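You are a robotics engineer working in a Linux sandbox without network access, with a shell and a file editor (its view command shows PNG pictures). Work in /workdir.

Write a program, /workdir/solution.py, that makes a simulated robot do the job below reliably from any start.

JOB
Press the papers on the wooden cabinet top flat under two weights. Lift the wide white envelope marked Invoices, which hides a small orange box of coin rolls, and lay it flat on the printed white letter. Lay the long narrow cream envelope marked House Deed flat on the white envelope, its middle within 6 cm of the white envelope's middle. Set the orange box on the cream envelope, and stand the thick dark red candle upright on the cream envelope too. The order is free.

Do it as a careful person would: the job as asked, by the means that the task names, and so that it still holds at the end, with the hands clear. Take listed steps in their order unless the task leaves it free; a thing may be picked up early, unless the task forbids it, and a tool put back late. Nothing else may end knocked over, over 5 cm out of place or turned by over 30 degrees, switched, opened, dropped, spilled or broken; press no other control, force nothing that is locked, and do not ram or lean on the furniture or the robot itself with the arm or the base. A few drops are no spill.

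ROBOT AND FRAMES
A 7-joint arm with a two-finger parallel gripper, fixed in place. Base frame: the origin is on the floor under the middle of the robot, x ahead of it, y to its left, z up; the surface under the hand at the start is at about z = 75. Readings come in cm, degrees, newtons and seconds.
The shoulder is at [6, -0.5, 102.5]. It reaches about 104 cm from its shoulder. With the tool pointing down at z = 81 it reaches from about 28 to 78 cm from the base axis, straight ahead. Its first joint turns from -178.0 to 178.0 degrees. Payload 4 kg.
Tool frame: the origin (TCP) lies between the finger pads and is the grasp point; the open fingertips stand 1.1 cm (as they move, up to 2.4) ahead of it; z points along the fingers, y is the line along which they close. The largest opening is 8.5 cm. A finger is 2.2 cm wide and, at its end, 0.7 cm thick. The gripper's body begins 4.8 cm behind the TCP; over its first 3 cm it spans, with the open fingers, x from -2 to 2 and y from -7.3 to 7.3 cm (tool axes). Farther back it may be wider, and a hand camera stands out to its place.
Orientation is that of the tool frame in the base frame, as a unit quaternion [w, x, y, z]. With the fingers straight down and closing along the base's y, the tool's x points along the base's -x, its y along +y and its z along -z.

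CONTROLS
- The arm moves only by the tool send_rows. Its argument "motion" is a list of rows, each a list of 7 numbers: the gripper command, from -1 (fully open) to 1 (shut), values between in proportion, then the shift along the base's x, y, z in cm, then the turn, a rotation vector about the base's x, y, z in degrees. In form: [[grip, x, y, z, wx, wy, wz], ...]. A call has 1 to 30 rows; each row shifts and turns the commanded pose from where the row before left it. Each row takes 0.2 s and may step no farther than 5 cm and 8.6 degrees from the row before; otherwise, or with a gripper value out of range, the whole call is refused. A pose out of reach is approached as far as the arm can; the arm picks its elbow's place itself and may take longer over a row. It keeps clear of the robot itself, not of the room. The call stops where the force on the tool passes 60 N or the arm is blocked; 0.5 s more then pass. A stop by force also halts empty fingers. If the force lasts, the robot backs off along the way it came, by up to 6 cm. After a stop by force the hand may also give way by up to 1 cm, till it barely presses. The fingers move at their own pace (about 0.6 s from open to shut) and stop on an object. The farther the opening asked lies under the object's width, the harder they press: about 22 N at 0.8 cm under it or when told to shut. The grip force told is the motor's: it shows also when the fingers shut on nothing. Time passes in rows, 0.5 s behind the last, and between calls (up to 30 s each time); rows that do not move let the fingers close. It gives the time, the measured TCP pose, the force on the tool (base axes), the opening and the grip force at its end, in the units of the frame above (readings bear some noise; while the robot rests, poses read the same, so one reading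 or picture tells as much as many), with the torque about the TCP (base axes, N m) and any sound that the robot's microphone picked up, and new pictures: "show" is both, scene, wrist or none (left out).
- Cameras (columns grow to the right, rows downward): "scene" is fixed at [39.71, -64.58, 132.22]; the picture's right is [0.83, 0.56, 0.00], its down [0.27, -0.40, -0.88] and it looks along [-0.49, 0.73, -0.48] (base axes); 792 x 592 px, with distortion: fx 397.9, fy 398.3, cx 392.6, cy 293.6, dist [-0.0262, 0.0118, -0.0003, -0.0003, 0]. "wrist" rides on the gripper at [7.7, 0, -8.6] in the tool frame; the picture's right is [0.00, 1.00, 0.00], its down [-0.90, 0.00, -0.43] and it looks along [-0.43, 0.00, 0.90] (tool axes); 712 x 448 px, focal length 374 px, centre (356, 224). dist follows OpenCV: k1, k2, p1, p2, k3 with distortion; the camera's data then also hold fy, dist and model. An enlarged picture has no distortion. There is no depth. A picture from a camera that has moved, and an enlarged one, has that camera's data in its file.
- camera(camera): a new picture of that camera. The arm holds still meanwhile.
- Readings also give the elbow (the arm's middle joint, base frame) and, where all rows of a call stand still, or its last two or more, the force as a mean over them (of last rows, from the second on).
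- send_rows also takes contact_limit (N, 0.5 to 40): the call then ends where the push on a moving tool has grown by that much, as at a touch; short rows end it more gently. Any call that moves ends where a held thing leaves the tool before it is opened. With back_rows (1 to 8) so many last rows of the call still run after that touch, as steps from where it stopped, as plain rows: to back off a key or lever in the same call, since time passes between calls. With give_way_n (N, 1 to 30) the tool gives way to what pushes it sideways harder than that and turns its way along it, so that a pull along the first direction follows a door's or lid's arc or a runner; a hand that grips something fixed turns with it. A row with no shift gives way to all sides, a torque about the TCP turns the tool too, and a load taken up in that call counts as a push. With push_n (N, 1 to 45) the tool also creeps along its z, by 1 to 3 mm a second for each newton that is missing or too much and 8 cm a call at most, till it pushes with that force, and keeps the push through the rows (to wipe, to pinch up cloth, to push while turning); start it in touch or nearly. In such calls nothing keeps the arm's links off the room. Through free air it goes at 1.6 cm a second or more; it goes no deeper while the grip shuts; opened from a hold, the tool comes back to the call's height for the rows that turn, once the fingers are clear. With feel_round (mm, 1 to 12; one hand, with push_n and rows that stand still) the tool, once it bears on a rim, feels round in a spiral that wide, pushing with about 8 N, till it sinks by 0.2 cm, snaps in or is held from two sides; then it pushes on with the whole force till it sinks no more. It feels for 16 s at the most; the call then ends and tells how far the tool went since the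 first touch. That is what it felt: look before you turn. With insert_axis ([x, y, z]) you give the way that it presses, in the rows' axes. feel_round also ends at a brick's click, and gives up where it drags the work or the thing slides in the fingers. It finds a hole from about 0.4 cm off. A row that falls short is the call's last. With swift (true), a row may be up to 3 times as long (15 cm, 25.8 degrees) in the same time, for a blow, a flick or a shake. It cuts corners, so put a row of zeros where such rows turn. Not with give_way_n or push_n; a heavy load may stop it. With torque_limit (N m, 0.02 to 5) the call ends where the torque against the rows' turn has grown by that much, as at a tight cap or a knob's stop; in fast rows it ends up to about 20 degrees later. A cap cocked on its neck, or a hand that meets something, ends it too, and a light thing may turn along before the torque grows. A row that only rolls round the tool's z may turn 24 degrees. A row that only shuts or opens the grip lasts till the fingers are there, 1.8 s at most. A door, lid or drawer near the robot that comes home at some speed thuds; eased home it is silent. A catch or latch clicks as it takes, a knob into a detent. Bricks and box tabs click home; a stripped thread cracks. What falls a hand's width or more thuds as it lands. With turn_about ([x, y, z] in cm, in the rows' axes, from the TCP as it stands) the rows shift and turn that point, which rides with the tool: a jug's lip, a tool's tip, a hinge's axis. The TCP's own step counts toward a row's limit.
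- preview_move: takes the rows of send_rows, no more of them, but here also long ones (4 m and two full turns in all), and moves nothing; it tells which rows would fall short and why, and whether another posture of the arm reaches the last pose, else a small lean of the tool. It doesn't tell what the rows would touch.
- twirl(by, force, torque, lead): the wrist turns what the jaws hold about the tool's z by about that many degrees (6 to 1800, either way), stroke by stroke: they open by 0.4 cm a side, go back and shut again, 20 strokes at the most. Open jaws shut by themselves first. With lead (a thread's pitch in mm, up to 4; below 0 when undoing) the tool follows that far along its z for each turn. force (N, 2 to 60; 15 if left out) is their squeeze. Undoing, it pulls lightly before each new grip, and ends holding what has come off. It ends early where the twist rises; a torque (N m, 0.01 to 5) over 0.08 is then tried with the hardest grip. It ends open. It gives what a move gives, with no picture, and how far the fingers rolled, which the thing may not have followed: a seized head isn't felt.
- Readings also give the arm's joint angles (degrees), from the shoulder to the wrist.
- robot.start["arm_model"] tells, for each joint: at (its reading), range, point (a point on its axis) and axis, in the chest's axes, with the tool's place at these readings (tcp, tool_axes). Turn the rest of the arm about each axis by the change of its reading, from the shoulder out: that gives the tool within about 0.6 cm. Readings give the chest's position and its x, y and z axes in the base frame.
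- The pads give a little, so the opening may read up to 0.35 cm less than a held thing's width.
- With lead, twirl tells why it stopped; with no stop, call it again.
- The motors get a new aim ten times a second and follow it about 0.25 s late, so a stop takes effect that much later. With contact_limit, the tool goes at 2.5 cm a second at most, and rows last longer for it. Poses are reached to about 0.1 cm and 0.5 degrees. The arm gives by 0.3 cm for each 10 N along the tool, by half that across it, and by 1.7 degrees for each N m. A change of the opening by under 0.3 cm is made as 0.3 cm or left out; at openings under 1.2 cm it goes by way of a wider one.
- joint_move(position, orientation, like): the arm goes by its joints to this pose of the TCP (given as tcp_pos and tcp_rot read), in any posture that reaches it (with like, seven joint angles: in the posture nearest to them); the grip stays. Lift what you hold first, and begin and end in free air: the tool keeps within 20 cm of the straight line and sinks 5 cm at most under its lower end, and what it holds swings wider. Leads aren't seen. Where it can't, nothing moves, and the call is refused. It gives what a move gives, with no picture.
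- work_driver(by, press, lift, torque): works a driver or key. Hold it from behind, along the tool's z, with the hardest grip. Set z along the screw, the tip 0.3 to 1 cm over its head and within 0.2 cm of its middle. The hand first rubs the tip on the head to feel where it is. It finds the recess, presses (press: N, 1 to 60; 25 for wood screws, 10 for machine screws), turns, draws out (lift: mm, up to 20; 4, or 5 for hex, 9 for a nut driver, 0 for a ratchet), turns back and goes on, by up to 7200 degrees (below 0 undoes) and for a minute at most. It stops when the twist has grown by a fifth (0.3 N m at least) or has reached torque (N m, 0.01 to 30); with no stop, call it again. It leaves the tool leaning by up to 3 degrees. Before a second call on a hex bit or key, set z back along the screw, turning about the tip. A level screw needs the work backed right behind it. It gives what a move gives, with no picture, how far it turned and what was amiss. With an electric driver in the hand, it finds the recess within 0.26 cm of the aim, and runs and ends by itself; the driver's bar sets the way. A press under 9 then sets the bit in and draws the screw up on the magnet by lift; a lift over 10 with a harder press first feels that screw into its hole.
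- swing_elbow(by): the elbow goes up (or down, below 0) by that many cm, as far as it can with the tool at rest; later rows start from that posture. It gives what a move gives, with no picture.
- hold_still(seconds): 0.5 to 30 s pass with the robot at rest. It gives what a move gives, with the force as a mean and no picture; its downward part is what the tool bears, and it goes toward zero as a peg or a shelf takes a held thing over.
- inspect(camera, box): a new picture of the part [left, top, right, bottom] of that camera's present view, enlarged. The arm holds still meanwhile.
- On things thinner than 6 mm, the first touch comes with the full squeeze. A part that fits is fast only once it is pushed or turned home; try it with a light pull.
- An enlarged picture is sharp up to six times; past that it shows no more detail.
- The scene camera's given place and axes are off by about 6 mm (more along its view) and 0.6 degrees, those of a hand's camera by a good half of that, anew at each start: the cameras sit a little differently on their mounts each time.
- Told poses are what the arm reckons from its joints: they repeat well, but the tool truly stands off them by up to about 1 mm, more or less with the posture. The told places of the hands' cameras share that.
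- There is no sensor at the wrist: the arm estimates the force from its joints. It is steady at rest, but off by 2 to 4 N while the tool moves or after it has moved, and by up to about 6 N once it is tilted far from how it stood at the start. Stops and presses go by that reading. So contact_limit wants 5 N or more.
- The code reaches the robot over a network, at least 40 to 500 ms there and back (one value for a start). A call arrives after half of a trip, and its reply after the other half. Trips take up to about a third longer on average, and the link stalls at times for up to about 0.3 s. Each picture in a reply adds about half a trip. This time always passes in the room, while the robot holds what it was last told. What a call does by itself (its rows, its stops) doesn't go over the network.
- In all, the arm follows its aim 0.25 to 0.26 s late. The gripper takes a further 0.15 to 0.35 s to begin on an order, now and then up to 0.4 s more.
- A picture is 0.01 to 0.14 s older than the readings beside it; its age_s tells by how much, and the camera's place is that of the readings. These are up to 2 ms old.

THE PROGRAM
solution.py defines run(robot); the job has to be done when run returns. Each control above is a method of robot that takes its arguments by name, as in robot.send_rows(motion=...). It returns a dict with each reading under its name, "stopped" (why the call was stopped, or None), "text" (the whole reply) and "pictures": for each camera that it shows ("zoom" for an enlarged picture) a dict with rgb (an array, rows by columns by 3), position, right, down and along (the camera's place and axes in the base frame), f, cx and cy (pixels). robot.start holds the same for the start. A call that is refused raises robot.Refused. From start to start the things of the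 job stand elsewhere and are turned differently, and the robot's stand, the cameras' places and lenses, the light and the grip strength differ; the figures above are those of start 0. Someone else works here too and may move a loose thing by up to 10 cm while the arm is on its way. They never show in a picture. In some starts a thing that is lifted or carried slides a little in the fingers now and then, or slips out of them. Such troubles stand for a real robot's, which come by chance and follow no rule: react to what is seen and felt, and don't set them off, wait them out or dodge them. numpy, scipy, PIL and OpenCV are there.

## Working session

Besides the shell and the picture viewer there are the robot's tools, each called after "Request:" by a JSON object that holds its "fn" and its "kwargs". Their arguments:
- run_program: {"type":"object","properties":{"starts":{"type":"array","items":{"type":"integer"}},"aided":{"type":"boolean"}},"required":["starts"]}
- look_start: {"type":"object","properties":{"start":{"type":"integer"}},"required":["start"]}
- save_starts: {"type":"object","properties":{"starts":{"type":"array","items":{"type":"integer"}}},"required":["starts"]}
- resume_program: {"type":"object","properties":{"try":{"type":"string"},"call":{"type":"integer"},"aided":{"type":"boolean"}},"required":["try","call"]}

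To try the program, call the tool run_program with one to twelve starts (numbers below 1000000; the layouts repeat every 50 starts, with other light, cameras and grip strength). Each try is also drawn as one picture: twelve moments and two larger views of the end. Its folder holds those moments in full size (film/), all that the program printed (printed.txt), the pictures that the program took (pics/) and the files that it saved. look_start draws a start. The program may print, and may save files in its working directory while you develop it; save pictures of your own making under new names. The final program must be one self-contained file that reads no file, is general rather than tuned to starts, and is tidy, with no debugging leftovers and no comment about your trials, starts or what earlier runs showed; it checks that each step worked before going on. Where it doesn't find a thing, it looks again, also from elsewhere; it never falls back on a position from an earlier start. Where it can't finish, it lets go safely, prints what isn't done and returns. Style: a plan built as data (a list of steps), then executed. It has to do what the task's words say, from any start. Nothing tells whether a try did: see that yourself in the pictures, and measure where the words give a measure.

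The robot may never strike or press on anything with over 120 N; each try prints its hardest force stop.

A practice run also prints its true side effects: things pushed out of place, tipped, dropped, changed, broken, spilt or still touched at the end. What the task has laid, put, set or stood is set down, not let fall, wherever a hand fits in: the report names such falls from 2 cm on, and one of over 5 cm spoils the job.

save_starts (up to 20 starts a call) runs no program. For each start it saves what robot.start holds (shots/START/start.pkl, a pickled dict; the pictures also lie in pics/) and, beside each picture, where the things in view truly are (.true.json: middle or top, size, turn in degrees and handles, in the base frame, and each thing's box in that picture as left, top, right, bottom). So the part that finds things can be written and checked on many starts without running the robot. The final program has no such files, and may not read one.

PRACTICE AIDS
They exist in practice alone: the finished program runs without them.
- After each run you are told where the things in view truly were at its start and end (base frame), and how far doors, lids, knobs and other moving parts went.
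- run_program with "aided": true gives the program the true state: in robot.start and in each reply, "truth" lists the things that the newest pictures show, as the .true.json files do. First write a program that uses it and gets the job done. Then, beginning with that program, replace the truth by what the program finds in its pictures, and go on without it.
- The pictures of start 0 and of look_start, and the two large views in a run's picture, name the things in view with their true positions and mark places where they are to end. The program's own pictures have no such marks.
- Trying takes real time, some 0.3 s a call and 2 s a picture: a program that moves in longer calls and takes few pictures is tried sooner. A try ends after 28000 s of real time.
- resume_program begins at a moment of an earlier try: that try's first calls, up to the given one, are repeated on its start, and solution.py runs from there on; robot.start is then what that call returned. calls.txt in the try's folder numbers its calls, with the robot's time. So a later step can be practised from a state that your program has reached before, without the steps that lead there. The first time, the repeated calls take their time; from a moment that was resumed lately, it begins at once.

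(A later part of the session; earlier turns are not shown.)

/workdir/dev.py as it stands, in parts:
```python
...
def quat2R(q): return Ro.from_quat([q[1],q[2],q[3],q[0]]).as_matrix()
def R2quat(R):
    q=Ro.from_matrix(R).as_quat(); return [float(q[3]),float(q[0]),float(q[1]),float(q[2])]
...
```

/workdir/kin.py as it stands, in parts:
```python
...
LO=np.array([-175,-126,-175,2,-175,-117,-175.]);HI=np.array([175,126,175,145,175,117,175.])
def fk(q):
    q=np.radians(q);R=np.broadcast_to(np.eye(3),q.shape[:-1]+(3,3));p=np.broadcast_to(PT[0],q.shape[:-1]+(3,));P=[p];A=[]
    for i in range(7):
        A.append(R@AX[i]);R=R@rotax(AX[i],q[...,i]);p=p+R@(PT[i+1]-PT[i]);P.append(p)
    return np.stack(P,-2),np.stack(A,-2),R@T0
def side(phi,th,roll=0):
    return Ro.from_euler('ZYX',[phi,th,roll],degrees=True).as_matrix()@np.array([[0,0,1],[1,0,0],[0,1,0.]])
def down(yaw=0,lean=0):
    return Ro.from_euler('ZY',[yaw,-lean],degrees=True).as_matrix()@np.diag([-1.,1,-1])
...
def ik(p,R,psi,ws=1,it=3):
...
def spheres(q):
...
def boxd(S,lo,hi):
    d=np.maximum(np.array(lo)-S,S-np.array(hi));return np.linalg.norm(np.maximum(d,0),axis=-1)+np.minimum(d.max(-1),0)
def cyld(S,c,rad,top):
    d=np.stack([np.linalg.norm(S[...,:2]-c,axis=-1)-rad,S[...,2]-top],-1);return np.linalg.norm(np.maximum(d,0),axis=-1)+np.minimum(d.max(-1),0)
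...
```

```bash
cd /workdir; cat > plan0.py <<'E'
from kin import *
def spheres2(q):
    P,A,R=fk(q);S,r=spheres(q);X=[];k=[]
    for x,y,z,kk in [(0,5,-7,2.8),(0,-5,-7,2.8),(0,5,-3,2.6),(0,-5,-3,2.6),(0,4.5,0.5,1.8),(0,-4.5,0.5,1.8),(0,0,0,2.6)]:
        X.append(P[...,7,:]+R@np.array([x,y,z]));k.append(kk)
    return np.concatenate([S,np.stack(X,-2)],-2),np.r_[r,k]
def clearance(q,dx,dy,candle,fine=False):
    S,r=spheres(q) if fine else spheres2(q);C=S-[dx,dy,0];o=[]
    o+=[boxd(C,[24.5,-23,0],[90,200,75]),boxd(C,[42,-21,125],[90,200,200]),boxd(C,[42.4,-21,0],[90,-18,200]),boxd(C,[46,-18,0],[90,100,102]),boxd(C,[-60,35,0],[-24,90,140])]
    if not fine: o+=[boxd(C,[23,17,0],[60,86,81.5])]
    o+=[boxd(S,[-10,-12.5,0],[15.3,22.5,74]),cyld(S,[-7,18],3.2,160),boxd(S,[-11,9,146],[5,27,162])]
    b=cyld(S,[6,0],6.5,108);b[...,:4]=99;o.append(b)
    if candle is not None:o.append(cyld(S,candle,3.3,98.5))
    c=(np.min(o,0)-r).min(-1)
    self_=(np.linalg.norm(S[...,13:,None,:]-S[...,None,:4,:],axis=-1)-r[13:,None]-r[:4]).min((-1,-2))
    return np.minimum(c,self_)
def best_q(p,R,cl,q0=None):
    Q=[];psi=np.arange(-90,91,10)
    q,e=ik(np.array(p,float),R,psi,1);c=cl(q);m=np.minimum(q-LO,HI-q).min(1)
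    s=np.minimum(np.minimum(c,m/3),4)-abs(psi)*.01-100*(e>.1)
    k=np.argmax(s);print('best_q',psi[k],round(c[k],1),round(m[k]),q[k].round());return q[k]
W=np.array([1,1,.7,.7,.4,.4,.25])
def rrt(a,b,cl,margin=2.0):
    rng=np.random.default_rng(0)
    ca,cb=cl(a),cl(b)
    def free(u,v):
        n=int(np.abs((v-u)*W).sum()/3)+2;Q=np.linspace(u,v,n)
        need=np.minimum(margin,np.minimum(ca-.3+.15*np.abs((Q-a)*W).sum(1),cb-.3+.15*np.abs((Q-b)*W).sum(1)))
        return (cl(Q)>=need).all()
    if free(a,b): return [a,b]
    T=[[a],[b]];Pn=[[-1],[-1]];path=None
    for it in range(6000):
        s=it%2;x=np.clip(a+(b-a)*rng.random()+rng.normal(size=7)*(25+it/30),LO+3,HI-3)
        d=np.linalg.norm((np.array(T[s])-x)*W,axis=1);i=d.argmin();x=T[s][i]+(x-T[s][i])*min(1,25/d[i])
        if not free(T[s][i],x):continue
        T[s].append(x);Pn[s].append(i)
        j=np.linalg.norm((np.array(T[1-s])-x)*W,axis=1).argmin()
        if free(x,T[1-s][j]):
            def up(t,i):
                o=[]
                while i>=0:o.append(T[t][i]);i=Pn[t][i]
                return o
            path=up(s,len(T[s])-1)[::-1]+up(1-s,j)
            if s:path=path[::-1]
            break
    if path is None: raise RuntimeError('no path')
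    for _ in range(60):
        if len(path)<3:break
        i,j=sorted(rng.choice(len(path)-1,2,replace=False));u=path[i]+(path[i+1]-path[i])*rng.random();v=path[j]+(path[j+1]-path[j])*rng.random()
        if free(u,v):path=path[:i+1]+[u,v]+path[j+1:]
    out=[path[0]];i=0
    while i<len(path)-1:
        j=len(path)-1
        while j>i+1 and not free(path[i],path[j]):j-=1
        out.append(path[j]);i=j
    print('rrt',it,len(out));return out
E
cat > solution.py <<'E'
import sys; sys.path.insert(0,'/workdir')
import numpy as np
from plan0 import *
from dev import quat2R,R2quat
np.set_printoptions(precision=1,suppress=True,linewidth=200)
Z=np.array([0,0,1.])
def hd(a): return np.array([np.cos(np.radians(a)),np.sin(np.radians(a)),0])
def tipz(w): return 1.1-4.4+np.sqrt(5.75**2-(3.7-(8.54-w)/2)**2)
def gcmd(w): return float(np.clip(1-w/4.25,-1,1))
class A:
    def __init__(s,robot):
        s.r=robot;s.T={};s.g=-1;s.note(robot.start,'start')
        L=s.T['letter']['centre'];s.dx,s.dy=L[0]-33.5,L[1]-5
    def note(s,r,tag):
        s.last=r;ch=[]
        for t in r.get('truth',[]):
            n=t['name']
            if n in('letter','invoice envelope','deed envelope','coin roll box','pillar candle'):
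                o=s.T.get(n);s.T[n]=t
                if o is None or o['centre']!=t['centre'] or o.get('yaw')!=t.get('yaw') or o.get('tilt')!=t.get('tilt'):
                    rel=(np.array(t['centre'])-r['tcp_pos'])@quat2R(r['tcp_rot'])
                    ch.append(f"{n[:4]} {t['centre']} y{t.get('yaw')} t{t.get('tilt')} rel{rel}")
        c=clearance(np.array(r['joint angles']),s.dx,s.dy,None,True) if hasattr(s,'dx') else 0
        print(f"{r['time_s']:.0f} {tag} {np.array(r['tcp_pos'])} q{np.round(r['joint angles']).astype(int).tolist()} c{c:.1f} F{r['contact_force']} w{r['opening']} {r['finger_force']} {r['stopped'] or ''} {r.get('sound','')}",*ch)
        return r
    def pose(s): return np.array(s.last['tcp_pos']),quat2R(s.last['tcp_rot'])
    def cl(s,q,fine=False): return clearance(q,s.dx,s.dy,np.array(s.T['pillar candle']['centre'][:2]),fine)
    def travel(s,p,R):
        b=best_q(p,R,lambda q:s.cl(q,True));path=rrt(np.array(s.last['joint angles']),b,s.cl)
        for u,v in zip(path,path[1:]):
            n=int(np.abs((v-u)*W).max()/40)+1
            for q in np.linspace(u,v,n+1)[1:]:
                P,_,Rr=fk(q);s.note(s.r.joint_move(position=P[7].tolist(),orientation=R2quat(Rr),like=q.tolist()),'jm')
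    def go(s,way,step=2,rstep=5,show='none',tag='go',still=1,**kw):
        p0,R0=s.pose();rows=[]
        for p,R,g in way:
            g=s.g if g is None else g
            w=Ro.from_matrix(R@R0.T).as_rotvec(degrees=True)
            n=int(max(np.ceil(np.linalg.norm(p-p0)/step),np.ceil(np.linalg.norm(w)/rstep),1))
            rows+=[[float(s.g+(g-s.g)*(k+1)/n),*map(float,(p-p0)/n),*map(float,w/n)] for k in range(n)];p0,R0,s.g=p,R,g
        rows+=[[s.g,0,0,0,0,0,0]]*still
        while rows:
            s.note(s.r.send_rows(motion=rows[:30],show=show if len(rows)<=30 else 'none',**kw),tag);rows=rows[30:]
            if s.last['stopped']: break
        return s.last
def ftip(F,phi,th,w,g=None):
    R=side(phi,th);return F-R@[0,-w/2,tipz(w)],R,gcmd(w) if g is None else g
def pinch(a,E,phi,d0,d1,lift,t,back=6):
    n=hd(phi)
    p,R,g=ftip(E-back*n+3*Z,phi,10,5);a.travel(p,R)
    a.go([ftip(E-2*n-.7*Z,phi,8,5)],show='both',tag='pre')
    a.go([ftip(E+d0*n-.7*Z,phi,8,5)],step=1,tag='in')
    a.go([ftip(E+d0*n+lift*Z,phi,6,5)],step=.5,tag='raise')
    a.go([ftip(E+d1*n+lift*Z,phi,6,t+1)],step=.4,tag='near')
    a.go([ftip(E+d1*n+lift*Z,phi,6,t,1)],tag='shut',still=3,show='both')
    return E+d1*n+lift*Z
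def lay(a,far,phi,L,depth,th,t,under):
    n=hd(phi);sn=lambda x:np.sin(np.radians(x));cs=lambda x:np.cos(np.radians(x))
    F=far+(L-depth)*(-n*cs(th)+Z*sn(th))
    a.go([ftip(F+.4*Z,phi,th,t,1)],step=1,rstep=3,tag='tilt',show='both')
    a.go([ftip(F+.2*Z,phi,th,2)],tag='loosen',still=2)
    way=[];e1=np.degrees(np.arcsin((under+1.3+depth*sn(30)-far[2])/L))
    for u in np.linspace(0,1,9)[1:]:
        e=th+(e1-th)*u;tt=th+(30-th)*min(1,1.5*u);N=far+L*(-n*cs(e)+Z*sn(e))
        F=N+depth*(n*cs(tt)-Z*sn(tt));way.append(ftip(F,phi,tt,2+4*min(1,2*u)))
    a.go(way,tag='lower',show='scene')
    F[2]=under+1.0
    a.go([ftip(F-1.0*n,phi,42,6)],step=.5,rstep=2.5,tag='steep')
    a.go([ftip(F-(depth+1.5)*n,phi,42,6)],step=.5,tag='out')
    a.go([ftip(F-(depth+2.5)*n+8*Z,phi,42,6)],tag='up',show='both')
def run(robot):
    a=A(robot);o=np.array([a.dx,a.dy,0]);C=lambda n:np.array(a.T[n]['centre'])
    a.travel(o+[28,28,112],down(-5));a.note(robot.camera(camera='wrist'),'look')
    E=C('invoice envelope')-10.75*hd(90);E[2]=80
    F=pinch(a,E,90,3,3.3,1.4,.7)
    a.go([ftip(F+1.5*Z,90,3,.7,1)],tag='lift',step=1)
    far=C('letter')+10.75*hd(90)-[.5,0,0];far[2]=75.05
    a.go([ftip(np.array([far[0],far[1]-18.2+5,F[2]+1]),90,3,.7,1)],tag='carry',show='scene')
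    lay(a,far,90,21.5,3.3,16,.7,75)
    a.travel(o+[22,55,110],down(0,10));a.note(robot.camera(camera='wrist'),'look')
    D=C('deed envelope');E=D+[-5.25,-10,-.3];al=10
    F=pinch(a,E,al,2.2,2.8,1.0,.6)
    a.go([ftip(F+3*Z,al,3,.6,1)],tag='lift',step=1)
    a.go([ftip(F+24*Z,al,3,.6,1)],tag='lift2',show='scene')
    for x,y,z,ph in [(37,52,105,35),(38,42,105,60),(39,28,100,80),(39,12,90,80),(38,3,84,65)]:
        a.go([ftip(o+[x,y,z],ph,5,.6,1)],tag='carry')
    be=50;I=C('invoice envelope');Ep=I+Ro.from_euler('z',be-al,degrees=True).apply(E-D);Ep[2]=75.75
    lay(a,Ep+10.6*hd(be),be,10.6,2.8,24,.6,75.7)
    a.travel(o+[28,20,105],down(-10));a.note(robot.camera(camera='wrist'),'look')
    D=C('deed envelope');dy=a.T['deed envelope']['yaw'];u=hd(dy)*np.sign(hd(dy)[1]);dy=np.degrees(np.arctan2(u[1],u[0]))
    B=C('coin roll box');by=(a.T['coin roll box']['yaw'])%180-90
    a.go([(B+10*Z,down(by),-1)],show='wrist');B=C('coin roll box');by=(a.T['coin roll box']['yaw'])%180-90
    a.go([(B+6*Z,down(by),-1),(B+.5*Z,down(by),-1)]);a.go([(B+.5*Z,down(by),1)],still=3,tag='shut',show='wrist')
    a.go([(B+3.5*Z,down(by),1)],step=1,tag='lift')
    G=D-5*u;G[2]=B[2]+3.5
    a.go([(G,down(dy-180),1)],tag='carry',show='wrist')
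    G[2]=76.3+3-.3;a.go([(G,down(dy-180),1)],step=.5,tag='set',contact_limit=6)
    a.go([(*a.pose(),-1)],still=2,tag='open');a.go([(G+12*Z,down(dy-180),-1)],show='wrist')
    K=C('pillar candle');a.travel(K+[0,-4,22],down(-60));a.note(robot.camera(camera='wrist'),'look');K=C('pillar candle')
    a.go([(K+16*Z,down(-60),-1)],show='wrist');K=C('pillar candle')
    a.go([(K+16*Z,down(-60),-1),(K+8.5*Z,down(-60),-1)]);a.go([(K+8.5*Z,down(-60),1)],still=3,tag='shut',show='wrist')
    a.go([(K+11.5*Z,down(-60),1)],step=1,tag='lift')
    G=D+5.5*u;G[2]=K[2]+11.5
    a.go([(G,down(-60),1)],tag='carry',show='both')
    G[2]=K[2]+8.5+1.3-.3;a.go([(G,down(-60),1)],step=.5,tag='set',contact_limit=6)
    a.go([(*a.pose(),-1)],still=2,tag='open');a.go([(G+10*Z,down(-60),-1)],show='both')
E
```

```text
(no output)
```

Request:
{"fn": "run_program", "kwargs": {"starts": [0], "aided": true}}

```text
start 0: the program crashed; ended at 5 s after 3 calls; force stops 0; side effects: none; picture: runs/007_start0/film.png
truly, at the start (base frame, cm): invoice envelope middle [31.5, 28.0, 80.3], turned 0.0 degrees; letter middle [33.5, 5.0, 75.0], its own corners [[27.7, -6.5, 75.0], [41.6, -5.0, 75.0], [39.3, 16.5, 75.0], [25.4, 15.0, 75.0]], 100% lying open; deed envelope middle [37.5, 73.0, 80.9], turned 90.0 degrees; coin roll box middle [31.5, 28.0, 77.5], turned 90.0 degrees; pillar candle middle [30.4, 53.3, 86.2], turned -31.0 degrees; framed lake photo middle [54.5, 2.8, 88.3], turned -97.0 degrees; hutch fourth door middle [42.8, 1.2, 151.0], turned to 0.0 degrees (shut 0.0, open 95.0); pale blue award panel middle [53.1, -12.4, 87.7], turned -100.0 degrees; small framed photo middle [52.0, 36.7, 86.2], turned -85.0 degrees
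truly, at the end (base frame, cm): invoice envelope middle [31.5, 28.0, 80.3], turned 0.0 degrees; letter middle [33.5, 5.0, 75.0], its own corners [[27.7, -6.5, 75.0], [41.6, -5.0, 75.0], [39.3, 16.5, 75.0], [25.4, 15.0, 75.0]], 100% lying open; deed envelope middle [37.5, 73.0, 80.9], turned 90.0 degrees; coin roll box middle [31.5, 28.0, 77.5], turned 90.0 degrees; pillar candle middle [30.4, 53.3, 86.2], turned -31.0 degrees; small framed photo middle [52.0, 36.7, 86.2], turned -85.0 degrees; black award plaque middle [48.5, 48.9, 86.2], turned -92.0 degrees; book middle [47.2, 44.8, 78.7], turned -93.0 degrees; framed lake photo middle [54.5, 2.8, 88.3], turned -97.0 degrees; hutch third door middle [42.8, 40.6, 151.0], turned to 0.0 degrees (shut 0.0, open 95.0); book middle [46.9, 45.2, 76.2], turned -93.0 degrees
truly, parts that move: hutch fourth door turns from 0 (shut) to 95 (open) degrees: 0 at the start, 0 to 0 on the way, 0 at the end; hutch third door turns from 0 (shut) to 95 (open) degrees: 0 at the start, 0 to 0 on the way, 0 at the end
0 start [ 36.4   9.7 115.3] q[4, 1, -14, 86, 0, 93, 162] c0.0 F[0.0, 0.0, 0.0] w8.51 0.1   invo [31.5, 28.0, 80.3] y0.0 t0 rel[ 4.9 18.3 35. ] lett [33.5, 5.0, 75.0] yNone tNone rel[ 2.9 -4.7 40.3] deed [37.5, 73.0, 80.9] y90.0 t0 rel[-1.1 63.3 34.4] coin [31.5, 28.0, 77.5] y90.0 t0 rel[ 4.9 18.3 37.8] pill [30.4, 53.3, 86.2] y-31.0 t0 rel[ 6.  43.6 29.1]
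best_q 10 4.1 29 [  9.  10. -51.  86.   8.  88. 115.]
rrt 20 3
2 jm [ 34.   13.7 113.2] q[10, 2, -18, 89, 2, 92, 149] c1.4 F[-0.2, 0.4, 0.0] w8.51 0.1  
5 jm [ 28.   28.  111.9] q[11, 10, -50, 86, 8, 88, 115] c4.0 F[1.5, -0.3, -0.5] w8.51 0.1  
Traceback (most recent call last):
  File "solution.py", line 73, in run
    a.travel(o+[28,28,112],down(-5));a.note(robot.camera(camera='wrist'),'look')
                                     ~~~~~~^^^^^^^^^^^^^^^^^^^^^^^^^^^^^^^^^^^^^
  File "solution.py", line 23, in note
    c=clearance(np.array(r['joint angles']),s.dx,s.dy,None,True) if hasattr(s,'dx') else 0
                         ~^^^^^^^^^^^^^^^^
KeyError: 'joint angles'
```

```bash
cd /workdir; python3 - <<'E'
s=open('solution.py').read()
s=s.replace("        s.last=r;ch=[]\n","        if 'joint angles' not in r: r={**s.last,**r}\n        s.last=r;ch=[]\n")
open('solution.py','w').write(s)
E
```

```text
(no output)
```

Request:
{"fn": "run_program", "kwargs": {"starts": [0], "aided": true}}

```text
start 0: the program crashed; ended at 161 s after 66 calls; force stops 0; side effects: pillar candle tipped; pillar candle on the floor; book n22 was pushed out of place; book n21 was pushed out of place; deed was dropped, not set down; deed doesn't lie flat; picture: runs/008_start0/film.png
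truly, at the start (base frame, cm): invoice envelope middle [31.5, 28.0, 80.3], turned 0.0 degrees; letter middle [33.5, 5.0, 75.0], its own corners [[27.7, -6.5, 75.0], [41.6, -5.0, 75.0], [39.3, 16.5, 75.0], [25.4, 15.0, 75.0]], 100% lying open; deed envelope middle [37.5, 73.0, 80.9], turned 90.0 degrees; coin roll box middle [31.5, 28.0, 77.5], turned 90.0 degrees; pillar candle middle [30.4, 53.3, 86.2], turned -31.0 degrees; framed lake photo middle [54.5, 2.8, 88.3], turned -97.0 degrees; hutch fourth door middle [42.8, 1.2, 151.0], turned to 0.0 degrees (shut 0.0, open 95.0); pale blue award panel middle [53.1, -12.4, 87.7], turned -100.0 degrees; small framed photo middle [52.0, 36.7, 86.2], turned -85.0 degrees
truly, at the end (base frame, cm): invoice envelope middle [33.1, 6.7, 75.4], turned -1.0 degrees; letter middle [33.5, 5.0, 75.0], its own corners [[27.6, -6.5, 75.0], [41.6, -5.0, 75.0], [39.3, 16.5, 75.0], [25.4, 15.0, 75.0]], 100% lying open; deed envelope middle [39.5, 69.5, 79.8], turned 151.0 degrees; coin roll box middle [40.7, 57.5, 77.5], turned 46.0 degrees; pillar candle middle [-10.0, 60.9, 3.5], turned 134.0 degrees; black award plaque middle [54.7, 51.1, 86.2], turned -106.0 degrees; book middle [52.6, 47.2, 78.7], turned -102.0 degrees; book middle [52.9, 47.8, 76.2], turned -103.0 degrees; book middle [41.1, 76.7, 78.1], turned -69.0 degrees; small framed photo middle [56.0, 38.5, 86.2], turned -94.0 degrees; book middle [40.4, 76.4, 76.1], turned -69.0 degrees; book middle [49.4, 84.3, 78.9], turned -38.0 degrees; framed city print middle [70.5, 45.0, 93.0], turned -90.0 degrees
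truly, parts that move: hutch fourth door turns from 0 (shut) to 95 (open) degrees: 0 at the start, 0 to 0 on the way, 0 at the end; hutch third door turns from 0 (shut) to 95 (open) degrees: 0 at the start, 0 to 0 on the way, 0 at the end; lateral file upper drawer slides from 0 (shut) to 360 (open) mm: 0 at the start, 0 to 0 on the way, 0 at the end
5 40 [-35.   5. -81. 105.   5.  74. 123.]
rrt 38 4
130 jm [ 38.5  41.4 110.5] q[18, 41, -71, 142, 145, 95, -31] c2.5 F[2.4, 1.0, -3.6] w5.99 0.0  
135 jm [ 43.2  21.6 106.6] q[-7, 22, -86, 123, 80, 77, 46] c7.5 F[3.9, 1.3, -2.5] w5.99 0.0  
140 jm [ 28.  20. 105.] q[-34, 5, -79, 105, 5, 74, 123] c4.4 F[-0.4, 1.1, 0.9] w5.99 0.1  
140 look [ 28.  20. 105.] q[-34, 5, -79, 105, 5, 74, 123] c4.4 F[-0.4, 1.1, 0.9] w5.99 0.1  
144 go [31.5 28.  87.5] q[9, 35, -55, 113, 36, 52, 96] c5.3 F[-0.7, -0.1, 0.0] w8.51 0.1  
146 go [31.5 28.  78. ] q[18, 44, -43, 118, 49, 38, 86] c1.2 F[-0.4, -0.2, -0.1] w8.51 0.1  
148 shut [31.5 28.  78. ] q[18, 44, -43, 118, 49, 38, 85] c1.3 F[0.4, 0.6, -0.8] w6.91 21.5  
150 lift [31.5 28.1 80.7] q[16, 41, -47, 117, 45, 42, 89] c2.3 F[0.3, 0.2, -4.0] w6.88 21.3   coin [31.5, 28.0, 77.6] y90.0 t0 rel[ 0.  -0.1  3.1]
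155 carry [39.1 56.2 82.3] q[47, 63, -34, 52, 31, 73, 61] c1.5 F[-3.9, -3.9, 10.9] w0.0 12.7   deed [39.5, 69.5, 79.8] y151.0 t172 rel[8.9 9.8 2.5] coin [40.7, 57.5, 77.5] y46.0 t0 rel[-0.3  2.   4.8] pill [-9.5, 60.4, 3.5] y134.0 t90 rel[ 37.8 -31.1  78.6]
156 set [39.2 56.3 82.4] q[48, 63, -34, 51, 31, 73, 62] c1.3 F[0.7, 1.1, 0.4] w0.0 13.2 stopped in row 3: the force on the tool changed by as much as was asked; the commanded pose now lies on the row's line, as far along as the tool got  pill [-10.0, 60.9, 3.5] y134.0 t90 rel[ 38.8 -30.8  78.8]
159 open [39.1 56.1 82.3] q[47, 62, -34, 52, 31, 73, 61] c1.4 F[1.0, 0.2, -0.1] w8.51 0.2  
161 go [39.2 56.1 91. ] q[48, 58, -35, 44, 29, 84, 64] c-1.0 F[0.4, 0.4, -1.3] w8.51 0.0  
best_q 0 -4.5 -8 [107. 131. -44.  -6.  40.  54.  18.]
Traceback (most recent call last):
  File "solution.py", line 100, in run
    K=C('pillar candle');a.travel(K+[0,-4,22],down(-60));a.note(robot.camera(camera='wrist'),'look');K=C('pillar candle')
                         ~~~~~~~~^^^^^^^^^^^^^^^^^^^^^^^
  File "solution.py", line 30, in travel
    b=best_q(p,R,lambda q:s.cl(q,True));path=rrt(np.array(s.last['joint angles']),b,s.cl)
                                             ~~~^^^^^^^^^^^^^^^^^^^^^^^^^^^^^^^^^^^^^^^^^
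  File "/workdir/plan0.py", line 46, in rrt
    if path is None: raise RuntimeError('no path')
                     ^^^^^^^^^^^^^^^^^^^^^^^^^^^^^
RuntimeError: no path
```

```bash
cd /workdir; cut -c1-330 runs/008_start0/printed.txt | head -75
```

```text
0 start [ 36.4   9.7 115.3] q[4, 1, -14, 86, 0, 93, 162] c0.0 F[0.0, 0.0, 0.0] w8.51 0.1   invo [31.5, 28.0, 80.3] y0.0 t0 rel[ 4.9 18.3 35. ] lett [33.5, 5.0, 75.0] yNone tNone rel[ 2.9 -4.7 40.3] deed [37.5, 73.0, 80.9] y90.0 t0 rel[-1.1 63.3 34.4] coin [31.5, 28.0, 77.5] y90.0 t0 rel[ 4.9 18.3 37.8] pill [30.4, 53.3, 86.2] y-
best_q 10 4.1 29 [  9.  10. -51.  86.   8.  88. 115.]
rrt 20 3
2 jm [ 34.   13.7 113.2] q[10, 2, -18, 89, 2, 92, 149] c1.4 F[-0.2, 0.4, 0.0] w8.51 0.1  
5 jm [ 28.   28.1 112. ] q[9, 10, -51, 86, 8, 88, 115] c4.1 F[0.8, -0.3, -0.4] w8.51 0.1  
5 look [ 28.   28.1 112. ] q[9, 10, -51, 86, 8, 88, 115] c4.1 F[0.8, -0.3, -0.4] w8.51 0.1  
best_q 10 4.7 20 [-48.  63. -11. 125. -48.  68. -91.]
rrt 46 6
8 jm [ 29.3  27.7 101.8] q[12, 18, -51, 97, 15, 75, 84] c5.9 F[-0.1, 0.7, 0.0] w8.51 0.0  
12 jm [27.1 18.3 89.5] q[8, 28, -43, 113, 17, 64, 34] c4.2 F[0.1, 1.5, 0.5] w8.51 0.0  
14 jm [25.5 14.9 88. ] q[6, 30, -39, 116, 13, 64, 21] c3.8 F[1.2, 2.7, 1.6] w8.51 0.1  
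20 jm [21.  11.5 93.2] q[-32, 43, -8, 130, -32, 76, -87] c3.0 F[-0.5, 1.4, 1.3] w8.51 0.0  
22 jm [31.5  9.6 85.8] q[-47, 63, -10, 126, -48, 68, -90] c4.8 F[1.1, 1.5, -0.5] w8.51 0.1  
24 pre [31.5 13.5 82. ] q[-44, 72, -12, 126, -53, 62, -84] c2.9 F[1.0, -0.2, -0.3] w5.0 0.0  
27 in [31.5 18.5 82.2] q[-41, 75, -18, 130, -62, 55, -79] c0.7 F[0.5, -0.3, -1.2] w5.0 0.0  
29 raise [31.5 18.4 84.1] q[-42, 73, -18, 130, -61, 57, -79] c1.3 F[0.4, 0.4, -2.9] w5.04 0.1   invo [31.5, 28.1, 81.0] y0.0 t6 rel[ 0.1 -2.  10. ]
31 near [31.5 18.3 82.5] q[-41, 76, -18, 129, -61, 57, -78] c1.0 F[1.2, 0.8, -0.1] w1.67 0.2   invo [31.4, 28.4, 81.0] y0.0 t7 rel[ 0.1 -0.4 10.2]
32 shut [31.5 18.1 82. ] q[-41, 76, -17, 128, -60, 58, -79] c0.9 F[0.7, 0.7, 0.4] w0.72 21.8   invo [31.4, 28.4, 81.2] y0.0 t5 rel[ 0.   0.2 10.3]
34 lift [31.5 18.1 83.4] q[-42, 76, -17, 128, -59, 59, -80] c1.3 F[1.1, 1.6, -3.4] w0.68 22.4   invo [31.5, 28.4, 82.7] y-1.0 t4 rel[ 0.  -0.  10.4]
37 carry [33.   0.2 82.9] q[-53, 72, -6, 107, -38, 85, -96] c3.8 F[1.8, 2.2, -1.7] w0.68 22.1   invo [33.0, 10.5, 82.3] y-1.0 t3 rel[ 0.  -0.  10.3]
40 tilt [33.  -4.  81.5] q[-53, 64, -2, 106, -36, 81, -97] c4.1 F[1.4, 0.7, -1.5] w0.68 21.7   invo [33.1, 6.4, 78.6] y-1.0 t16 rel[-0.2 -0.  10.8]
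41 loosen [33.  -3.8 81.8] q[-53, 63, -2, 107, -36, 81, -97] c4.2 F[1.4, 0.7, -2.6] w2.03 0.5   invo [33.1, 6.5, 78.3] y-1.0 t16 rel[-0.1 -0.5 10.9]
44 lower [33.  -2.8 79.9] q[-48, 56, -1, 114, -39, 67, -98] c5.2 F[-0.1, -0.4, -0.1] w6.08 0.2   invo [33.1, 6.6, 76.4] y-1.0 t6 rel[-0.1  1.6  9.9]
46 steep [33.  -3.2 79.5] q[-44, 47, 1, 120, -40, 58, -99] c4.9 F[0.4, -0.6, -0.6] w6.08 0.2   invo [33.1, 6.6, 76.0] y-1.0 t3 rel[-0.1  3.9  9.6]
49 out [33.  -6.8 79.5] q[-45, 48, 4, 116, -37, 62, -100] c3.7 F[0.4, 0.8, -0.3] w6.05 0.1   invo [33.1, 6.7, 75.4] y-1.0 t0 rel[-0.1  6.1 12.8]
51 up [33.  -7.8 87.5] q[-46, 38, 5, 113, -33, 73, -107] c3.2 F[-0.9, 0.0, -2.0] w6.05 0.1  
best_q 0 4.8 22 [ 79.  36.   0.  46.  10.  95. 102.]
rrt 575 6
56 jm [ 32.  -18.5 101.1] q[-29, 19, 31, 99, -24, 89, -84] c4.6 F[-0.2, -0.6, -1.6] w6.05 0.1  
60 jm [ 27.4 -21.1 106.9] q[-12, 3, 29, 100, 4, 83, -35] c4.2 F[0.6, 1.6, -1.4] w6.05 0.1  
63 jm [ 27.8 -27.8 114.5] q[16, -13, 41, 102, 30, 77, 16] c4.7 F[0.0, 2.2, -1.7] w6.05 0.0  
66 jm [ 27.8   2.1 108.8] q[12, -7, 4, 106, 2, 89, 8] c2.9 F[-1.2, 0.8, -0.9] w6.05 0.1  
69 jm [  8.   20.3 110.2] q[13, -2, -27, 110, -27, 100, 0] c2.6 F[0.3, 1.6, 2.3] w6.05 0.0  
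71 jm [ 22.7  35.5 114.3] q[34, 15, -21, 76, -15, 95, 28] c3.3 F[-1.2, 0.1, 0.5] w6.05 0.2  
74 jm [ 24.9  44.4 111.8] q[56, 26, -12, 61, -2, 95, 64] c5.2 F[-1.0, -0.2, 0.7] w6.05 0.0  
77 jm [ 22.   55.  109.9] q[79, 36, 0, 46, 10, 96, 102] c4.9 F[1.2, 0.2, -0.5] w6.05 0.0  
77 look [ 22.   55.  109.9] q[79, 36, 0, 46, 10, 96, 102] c4.9 F[1.2, 0.2, -0.5] w6.05 0.0  
best_q 20 4.7 21 [ 91.  72. -21.  75.  98.  96. -54.]
rrt 3 5
80 jm [ 22.7  55.5 107.8] q[80, 38, -5, 48, 19, 94, 87] c5.5 F[1.2, 0.4, -1.5] w6.05 0.1  
84 jm [ 25.   58.4 100.6] q[85, 48, -14, 57, 50, 90, 31] c6.5 F[0.5, 0.1, -1.9] w6.05 0.0  
86 jm [24.9 60.5 98. ] q[87, 52, -17, 60, 63, 88, 8] c6.0 F[2.6, 1.2, -2.1] w6.05 0.0  
90 jm [24.7 61.7 86.4] q[91, 72, -20, 75, 97, 96, -54] c4.5 F[4.4, 0.7, -3.5] w6.05 0.0  
92 pre [28.6 62.3 82.7] q[89, 76, -16, 72, 100, 93, -56] c5.2 F[3.9, 1.5, -3.7] w5.04 0.0  
95 in [32.7 63.  82.7] q[85, 77, -16, 71, 103, 90, -55] c5.0 F[2.5, 2.2, -3.1] w5.04 0.0  
97 raise [32.6 63.2 84.3] q[86, 76, -15, 72, 104, 91, -55] c6.1 F[4.5, 0.4, -5.3] w5.04 0.1   deed [37.6, 73.1, 81.5] y90.0 t5 rel[ 8.9 -2.1  6.9]
99 near [32.7 63.  82.6] q[86, 78, -14, 71, 103, 91, -56] c4.6 F[4.1, 1.9, -2.7] w1.64 0.5   deed [38.0, 73.2, 81.5] y91.0 t5 rel[ 9.1 -0.3  7.1]
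100 shut [32.6 63.1 82.2] q[86, 78, -14, 70, 103, 91, -56] c4.2 F[4.2, 1.9, -3.2] w0.59 21.3   deed [38.0, 73.3, 81.5] y91.0 t6 rel[9.1 0.  7.1]
103 lift [32.6 63.1 85.1] q[87, 76, -13, 71, 103, 93, -56] c5.8 F[5.1, 2.2, -5.4] w0.59 20.7   deed [38.0, 73.2, 84.7] y91.0 t3 rel[ 9.1 -0.   7. ]
106 lift2 [ 32.6  63.1 106.1] q[85, 55, -16, 76, 101, 92, -39] c6.4 F[5.1, 0.9, -5.4] w0.59 21.1   deed [38.0, 73.2, 105.7] y91.0 t3 rel[ 9.  -0.   7.1]
109 carry [ 35.1  50.5 105.5] q[71, 34, -17, 127, 129, 80, -68] c5.2 F[3.0, 2.0, -4.6] w0.59 21.3   deed [36.1, 62.2, 104.8] y114.0 t5 rel[9.  0.  7.5]
111 carry [ 36.1  44.3 105.5] q[35, 35, -39, 145, 161, 86, -68] c8.2 F[3.4, 1.8, -4.9] w0.59 21.1   deed [34.1, 55.8, 104.9] y129.0 t5 rel[8.9 0.  7.6]
112 carry [ 36.1  44.2 105.5] q[27, 40, -50, 145, 160, 89, -60] c4.3 F[1.9, 1.5, -4.8] w0.59 20.9   deed [34.1, 55.7, 104.8] y129.0 t5 rel[ 9.  -0.1  7.6]
113 carry [ 36.2  44.  105.5] q[21, 47, -62, 145, 160, 93, -50] c-0.1 F[1.9, 0.1, -3.4] w0.59 21.2   deed [34.2, 55.5, 104.8] y129.0 t5 rel[ 8.9 -0.   7.5]
114 carry [ 35.7  44.3 105.4] q[20, 50, -66, 145, 159, 95, -45] c-1.7 F[0.1, 2.6, -6.2] w0.59 19.9 stopped in row 1: the arm was blocked (upper arm on something outside); the commanded pose is now the measured one  deed [33.5, 55.8, 104.6] y130.0 t5 rel[ 9.  -0.   7.5]
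116 tilt [ 35.5  44.4 105.3] q[20, 51, -66, 145, 159, 95, -45] c-1.7 F[3.0, 1.0, -4.6] w0.59 20.5   deed [33.3, 55.8, 104.6] y130.0 t5 rel[ 8.9 -0.   7.4]
117 tilt [ 35.5  44.4 105.3] q[20, 51, -66, 145, 159, 95, -45] c-1.7 F[3.0, 1.0, -4.7] w0.59 20.6   deed [33.4, 55.8, 104.6] y130.0 t5 rel[ 8.9 -0.   7.5]
118 loosen [ 35.5  44.4 105.3] q[20, 51, -66, 145, 159, 95, -45] c-1.7 F[3.0, 0.9, -4.7] w0.59 20.7  
120 lower [ 35.5  44.4 105.4] q[20, 50, -66, 145, 160, 95, -45] c-1.7 F[3.5, 0.3, -2.9] w2.0 0.0   deed [35.6, 59.6, 80.0] y136.0 t153 rel[  9.8 -24.2  14. ]
122 lower [ 34.9  44.4 106.1] q[19, 51, -69, 145, 158, 95, -42] c-1.8 F[2.5, 0.8, -4.5] w5.99 0.0 stopped in row 4: the arm was blocked (upper arm on something outside); the commanded pose is now the measured one 
124 steep [ 34.7  44.6 107.1] q[20, 48, -68, 145, 157, 95, -43] c-0.8 F[2.4, 0.9, -3.2] w5.99 0.0 stopped in row 2: the arm was blocked (upper arm on something outside); the commanded pose is now the measured one 
126 out [ 34.3  44.8 108. ] q[20, 48, -70, 145, 157, 95, -42] c-0.5 F[2.9, 0.7, -1.5] w5.99 0.0 stopped in row 2: the arm was blocked (upper arm on something outside); the commanded pose is now the measured one 
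128 up [ 34.3  44.7 108. ] q[20, 49, -71, 145, 157, 96, -40] c-1.2 F[3.7, 0.1, -3.5] w5.99 0.1  
best_q 10 4.5 40 [-35.   5. -81. 105.   5.  74. 123.]
rrt 38 4
130 jm [ 38.5  41.4 110.5] q[18, 41, -71, 142, 145, 95, -31] c2.5 F[2.4, 1.0, -3.6] w5.99 0.0  
135 jm [ 43.2  21.6 106.6] q[-7, 22, -86, 123, 80, 77, 46] c7.5 F[3.9, 1.3, -2.5] w5.99 0.0  
140 jm [ 28.  20. 105.] q[-34, 5, -79, 105, 5, 74, 123] c4.4 F[-0.4, 1.1, 0.9] w5.99 0.1  
140 look [ 28.  20. 105.] q[-34, 5, -79, 105, 5, 74, 123] c4.4 F[-0.4, 1.1, 0.9] w5.99 0.1  
144 go [31.5 28.  87.5] q[9, 35, -55, 113, 36, 52, 96] c5.3 F[-0.7, -0.1, 0.0] w8.51 0.1  
146 go [31.5 28.  78. ] q[18, 44, -43, 118, 49, 38, 86] c1.2 F[-0.4, -0.2, -0.1] w8.51 0.1  
148 shut [31.5 28.  78. ] q[18, 44, -43, 118, 49, 38, 85] c1.3 F[0.4, 0.6, -0.8] w6.91 21.5  
150 lift [31.5 28.1 80.7] q[16, 41, -47, 117, 45, 42, 89] c2.3 F[0.3, 0.2, -4.0] w6.88 21.3   coin [31.5, 28.0, 77.6] y90.0 t0 rel[ 0.  -0.1  3.1]
155 carry [39.1 56.2 82.3] q[47, 63, -34, 52, 31, 73, 61] c1.5 F[-3.9, -3.9, 10.9] w0.0 12.7   deed [39.5, 69.5, 79.8] y151.0 t172 rel[8.9 9.8 2.5] coin [40.7, 57.5, 77.5] y46.0 t0 rel[-0.3  2.   4.8] pill [-9.5, 60.4, 3.5] y134.0 t90 rel[ 37.8 -31.1  78.6]
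156 set [39.2 56.3 82.4] q[48, 63, -34, 51, 31, 73, 62] c1.3 F[0.7, 1.1, 0.4] w0.0 13.2 stopped in row 3: the force on the tool changed by as much as was asked; the commanded pose now lies on the row's line, as far along as the tool got  pill [-10.0, 60.9, 3.5] y134.0 t90 rel[ 38.8 -30.8  78.8]
```

View /workdir/runs/008_start0/film.png

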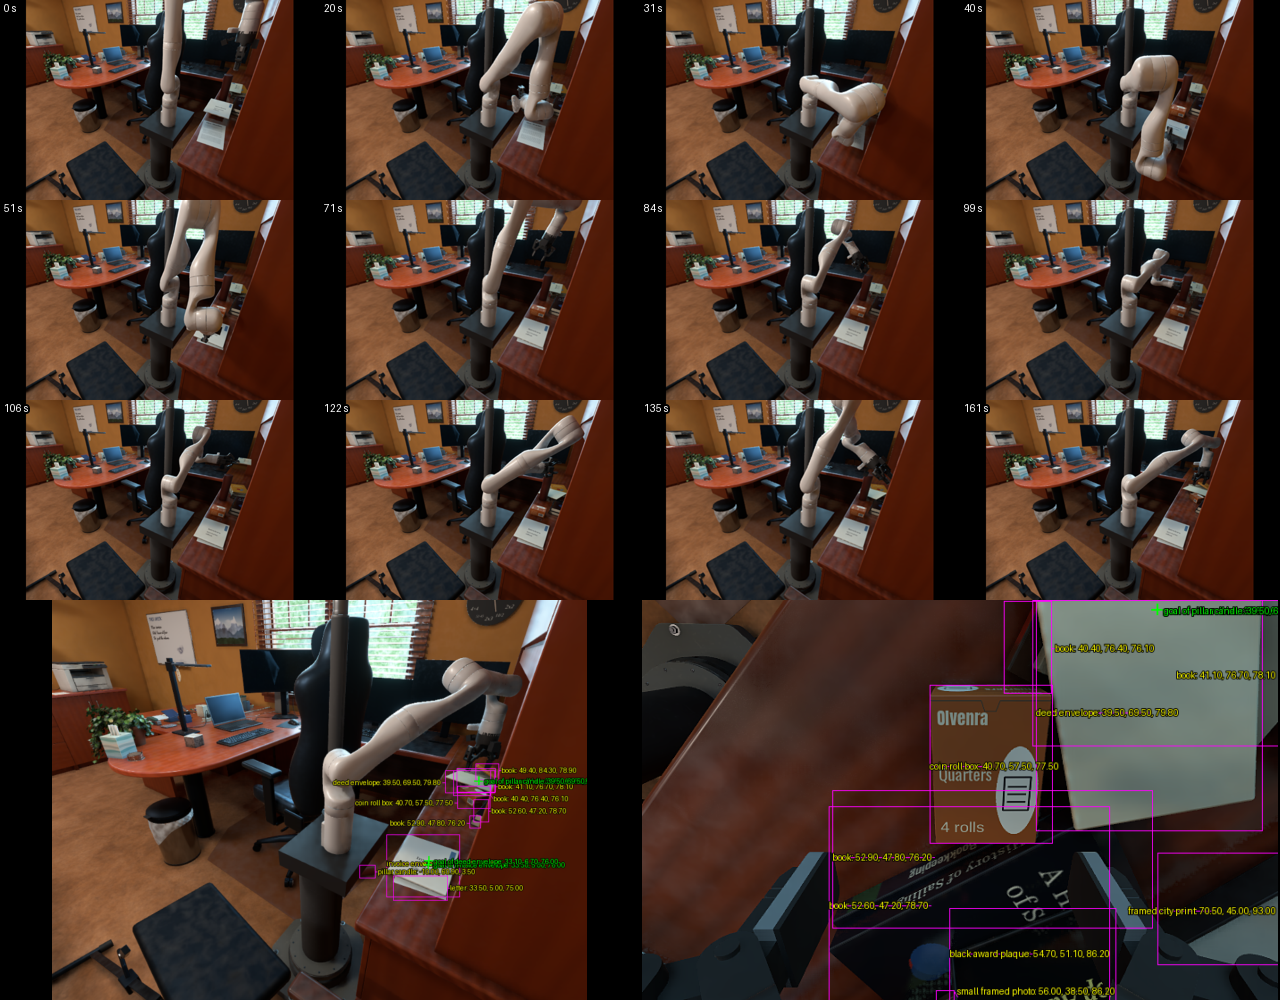

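```bash
cd /workdir; cat > m1.py <<'E'
import numpy as np
from scipy.spatial.transform import Rotation
UP=np.array([0,0,1.])
TOP=75.0
def heading(a): return np.array([np.cos(np.radians(a)),np.sin(np.radians(a)),0.0])
def wrap(a,period=360): return (a+period/2)%period-period/2
def turn(axis,deg):
    x,y,z=axis;k=np.array([[0,-z,y],[z,0,-x],[-y,x,0.]]);t=np.radians(deg)[...,None,None]
    return np.eye(3)+np.sin(t)*k+(1-np.cos(t))*(k@k)
def aim(az,dip): return turn(UP,az)@turn((0,1,0),dip)@np.array([[0,0,1],[1,0,0],[0,1,0.]])
JP=np.array([[6,0,89.64],[6,-.54,102.48],[6,-1.175,123.515],[6,-.54,144.555],[6,.1,165.4],[6,.115,175.995],[6,.135,192.74],[6,.135,206.945]])
JA=np.array([[0,0,1],[0,1,0],[0,0,-1],[0,1,0],[0,0,-1],[0,1,0],[0,0,-1.]])
LO=np.array([-175,-126,-175,2,-175,-117,-175.]);HI=np.array([175,126,175,145,175,117,175.])
def forward(q):
    rot=np.broadcast_to(np.eye(3),(len(q),3,3));pts=[np.broadcast_to(JP[0],(len(q),3))];axes=[]
    for i in range(7):
        axes.append(rot@JA[i]);rot=rot@turn(JA[i],q[:,i]);pts.append(pts[-1]+rot@(JP[i+1]-JP[i]))
    return np.stack(pts,1),np.stack(axes,1),rot*[-1,-1,1]
def inverse(c,flip):
    """c rows: x y z az dip swivel"""
    p=c[:,:3];R=aim(c[:,3],c[:,4]);psi=np.radians(c[:,5:6])
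    W=p-30.95*R[:,:,2]-JP[1];D=np.linalg.norm(W,axis=1,keepdims=True);u=W/D
    a,b=42.08,31.44;k=np.clip((a*a+D*D-b*b)/(2*a*D),-1,1)
    v=UP-u*u[:,2:];v/=np.linalg.norm(v,axis=1,keepdims=True)
    e=k*u+np.sqrt(1-k*k)*(np.cos(psi)*v+np.sin(psi)*np.cross(u,v))
    q=np.zeros((len(c),7));M=np.broadcast_to(np.eye(3),R.shape)
    for i,d,s,sg in ((0,e,1,1),(2,W-a*e,1,-1),(4,R[:,:,2],flip,-1)):
        g=np.einsum('nji,nj->ni',M,d)
        q[:,i]=sg*np.degrees(np.arctan2(s*g[:,1],s*g[:,0]));q[:,i+1]=s*np.degrees(np.arctan2(np.hypot(g[:,0],g[:,1]),g[:,2]))
        M=M@turn(JA[i],q[:,i])@turn(JA[i+1],q[:,i+1])
    g=np.einsum('nji,nj->ni',M,-R[:,:,0]);q[:,6]=-np.degrees(np.arctan2(g[:,1],g[:,0]))
    for it in range(3):
        P,A,Rr=forward(q);err=np.c_[p-P[:,7],15*np.cross(Rr,R,axis=1).sum(2)]
        if it<2:
            J=np.concatenate([np.cross(A,P[:,7:]-P[:,:7]),30*A],2)
            q=q+np.degrees(J@np.linalg.solve(J.transpose(0,2,1)@J+np.eye(6),err[...,None]))[...,0]
    return wrap(q),np.linalg.norm(err,axis=1)
HAND=np.array([(0,0,-25,4.5),(0,0,-20,4.2),(0,0,-15,4.2),(0,0,-10.5,4.1),(6,2.5,-16,2.5),(6,-2.5,-16,2.5),(8,0,-10,2.4),(-4.3,0,-10.4,2.4)])
def fingers(w):
    h=w/2
    return np.array([(0,s*y,z,r) for s in (1,-1) for y,z,r in ((4.3+.15*h,-6.3-.45*h,2.0),(1.4+h,-2.8-.25*h,2.0),(.4+h,1.2-.25*h,1.3))])
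def balls(q,extra):
    P,A,R=forward(q);S=[];r=[]
    for t in (.3,.45,.6,.75): S.append(P[:,1]+t*(P[:,3]-P[:,1]));r.append(5.5)
    for s in (-2.5,2.5): S.append(P[:,3]+s*A[:,3]);r.append(5.5)
    for t in (.25,.45,.65,.82): S.append(P[:,3]+t*(P[:,5]-P[:,3]));r.append(4.8)
    for s in (-2,2): S.append(P[:,5]+s*A[:,5]);r.append(4.2)
    X=np.vstack([HAND,*extra])
    return np.concatenate([np.stack(S,1),P[:,7:]+X[:,:3]@R.transpose(0,2,1)],1),np.r_[r,X[:,3]]
def boxd(S,lo,hi):
    d=np.maximum(np.array(lo)-S,S-np.array(hi));return np.linalg.norm(np.maximum(d,0),axis=-1)+np.minimum(d.max(-1),0)
def cyld(S,c,rad,top):
    d=np.stack([np.linalg.norm(S[...,:2]-c,axis=-1)-rad,S[...,2]-top],-1);return np.linalg.norm(np.maximum(d,0),axis=-1)+np.minimum(d.max(-1),0)
def clearance(q,boxes,cyls,extra=()):
    S,r=balls(q,extra)
    o=[boxd(S,*b) for b in [([-10,-12.5,0],[15.3,22.5,74]),([-11,9,146],[5,27,162]),*boxes]]+[cyld(S,*c) for c in [([-7,18],3.2,160),*cyls]]
    b=cyld(S,[6,0],6.5,108);b[:,:4]=99;o.append(b)
    c=(np.min(o,0)-r).min(1)
    own=(np.linalg.norm(S[:,13:,None]-S[:,None,:4],axis=-1)-r[13:,None]-r[:4]).min((1,2))
    return np.minimum(np.minimum(c,own),np.minimum(q-LO,HI-q).min(1)/2)
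def route(a,b,slack,scale,margin=2.0,tries=3000):
    rng=np.random.default_rng(0);sa,sb=slack(a[None])[0],slack(b[None])[0]
    dist=lambda u,v:np.linalg.norm((u-v)*scale,axis=-1)
    def free(u,v):
        Q=np.linspace(u,v,int(dist(u,v)/1.5)+2)
        return (slack(Q)>=np.minimum(margin,np.minimum(sa+.15*dist(Q,a),sb+.15*dist(Q,b))-.3)).all()
    if free(a,b): return [a,b]
    T=[[a],[b]];Pn=[[-1],[-1]];path=None
    for it in range(tries):
        s=it%2;x=a+(b-a)*rng.random()+rng.normal(size=len(a))*(12+it/60)/np.maximum(scale,.3)
        d=dist(np.array(T[s]),x);i=d.argmin();x=T[s][i]+(x-T[s][i])*min(1,12/d[i])
        if not free(T[s][i],x):continue
        T[s].append(x);Pn[s].append(i)
        j=dist(np.array(T[1-s]),x).argmin()
        if free(x,T[1-s][j]):
            def up(t,i):
                o=[]
                while i>=0:o.append(T[t][i]);i=Pn[t][i]
                return o
            path=up(s,len(T[s])-1)[::-1]+up(1-s,j)
            if s:path=path[::-1]
            break
    if path is None: return None
    for _ in range(100):
        if len(path)<3:break
        i,j=sorted(rng.choice(len(path)-1,2,replace=False));u=path[i]+(path[i+1]-path[i])*rng.random();v=path[j]+(path[j+1]-path[j])*rng.random()
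        if free(u,v):path=path[:i+1]+[u,v]+path[j+1:]
    out=[path[0]];i=0
    while i<len(path)-1:
        j=len(path)-1
        while j>i+1 and not free(path[i],path[j]):j-=1
        out.append(path[j]);i=j
    return out
E
cat > t1.py <<'E'
from m1 import *
import time
np.set_printoptions(precision=1,suppress=True,linewidth=200)
def room(dx,dy):
    o=np.array([dx,dy,0]);return [(o+a,o+b) for a,b in [([24.5,-23,0],[90,200,75]),([42,-21,126],[90,200,200]),([42.4,-21,0],[90,-18,200]),([46,-18,0],[90,100,102]),([-60,35,0],[-24,90,140]),([26.5,24.5,0],[36.5,31.5,80]),([39,33,0],[56,57,80])]]
deed=np.array([(x,0,z,.5) for x in np.linspace(-2,22,7) for z in (0,5,10.3)])
for dx,dy in [(0,0),(0,-10),(15,-10)]:
    B=room(dx,dy);C=[(np.array([30.4+dx,53.3+dy]),3.3,98.5)]
    def slack(c):
        q,e=inverse(c,-1);com=c[:,:3]+aim(c[:,3],c[:,4])@[10,0,5]
        return np.min([clearance(q,B,C,[fingers(.6),deed])-20*np.maximum(e-.1,0),com[:,0]-dx-25,(22-abs(c[:,4]-12))/2],0)
    a=np.array([32.6+dx,63+dy,106,10,5,0]);b=np.array([36+dx,-3+dy,84,55,15,0])
    t=time.time();p=route(a,b,slack,np.array([1,1,1,.4,.6,.3]));print(time.time()-t,slack(np.array([a,b])))
    if p: print(np.c_[np.array(p),inverse(np.array(p),-1)[0]])
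E
python3 t1.py
```

```text
2.4167795181274414 [3.7 2.2]
[[ 32.6  63.  106.   10.    5.    0.   93.6  52.1   0.   76.6 -90.  -81.9 141.6]
 [ 39.8  48.4 109.   29.9   9.6   5.1  68.7  25.  -11.2 123.5 -56.8 -64.4 119.6]
 [ 44.   38.3 110.8  44.6  13.    8.2  13.2  12.1 -37.4 136.8  -9.8 -44.7 103. ]
 [ 39.5  26.4 109.5  72.   18.7   9.8 -47.4  12.2 -49.8 133.8  92.3 -56.   49.3]
 [ 37.4  15.7 100.9  75.2  11.8  16.8 -51.5  35.9 -29.  138.1 108.6 -64.9  75.7]
 [ 36.   -3.   84.   55.   15.    0.  -64.8  61.2   0.4 130.7 116.6 -69.6 101.2]]
1.9550087451934814 [3.6 2.2]
[[ 32.6  53.  106.   10.    5.    0.   94.4  42.5   0.   99.5 -88.7 -82.6 128.1]
 [ 41.7  40.9 115.1  35.7   5.   40.1   7.   35.7 -81.8 133.9 -43.6 -83.4 141.7]
 [ 45.6  32.7 115.7  50.4   4.   44.2 -38.5  37.8 -90.4 139.2  -5.2 -46.9 131.2]
 [ 39.   16.2 107.5  76.   17.  -12.7   4.6  18.   38.  132.  108.1 -93.9  61.4]
 [ 36.  -13.   84.   55.   15.    0.  -71.   60.3   0.2 114.  127.2 -78.5  85.5]]
1.942075252532959 [3.8 2.2]
[[ 47.6  53.  106.   10.    5.    0.   76.7  43.5   0.1  97.1 -74.7 -71.4 127.9]
 [ 51.4  28.5 106.5  60.6  16.1  24.6 -34.3  30.6 -52.5 127.1  63.7 -35.9  73.7]
 [ 51.  -13.   84.   55.   15.    0.  -53.3  62.3   0.2 100.1 111.9 -81.3  73.3]]
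```

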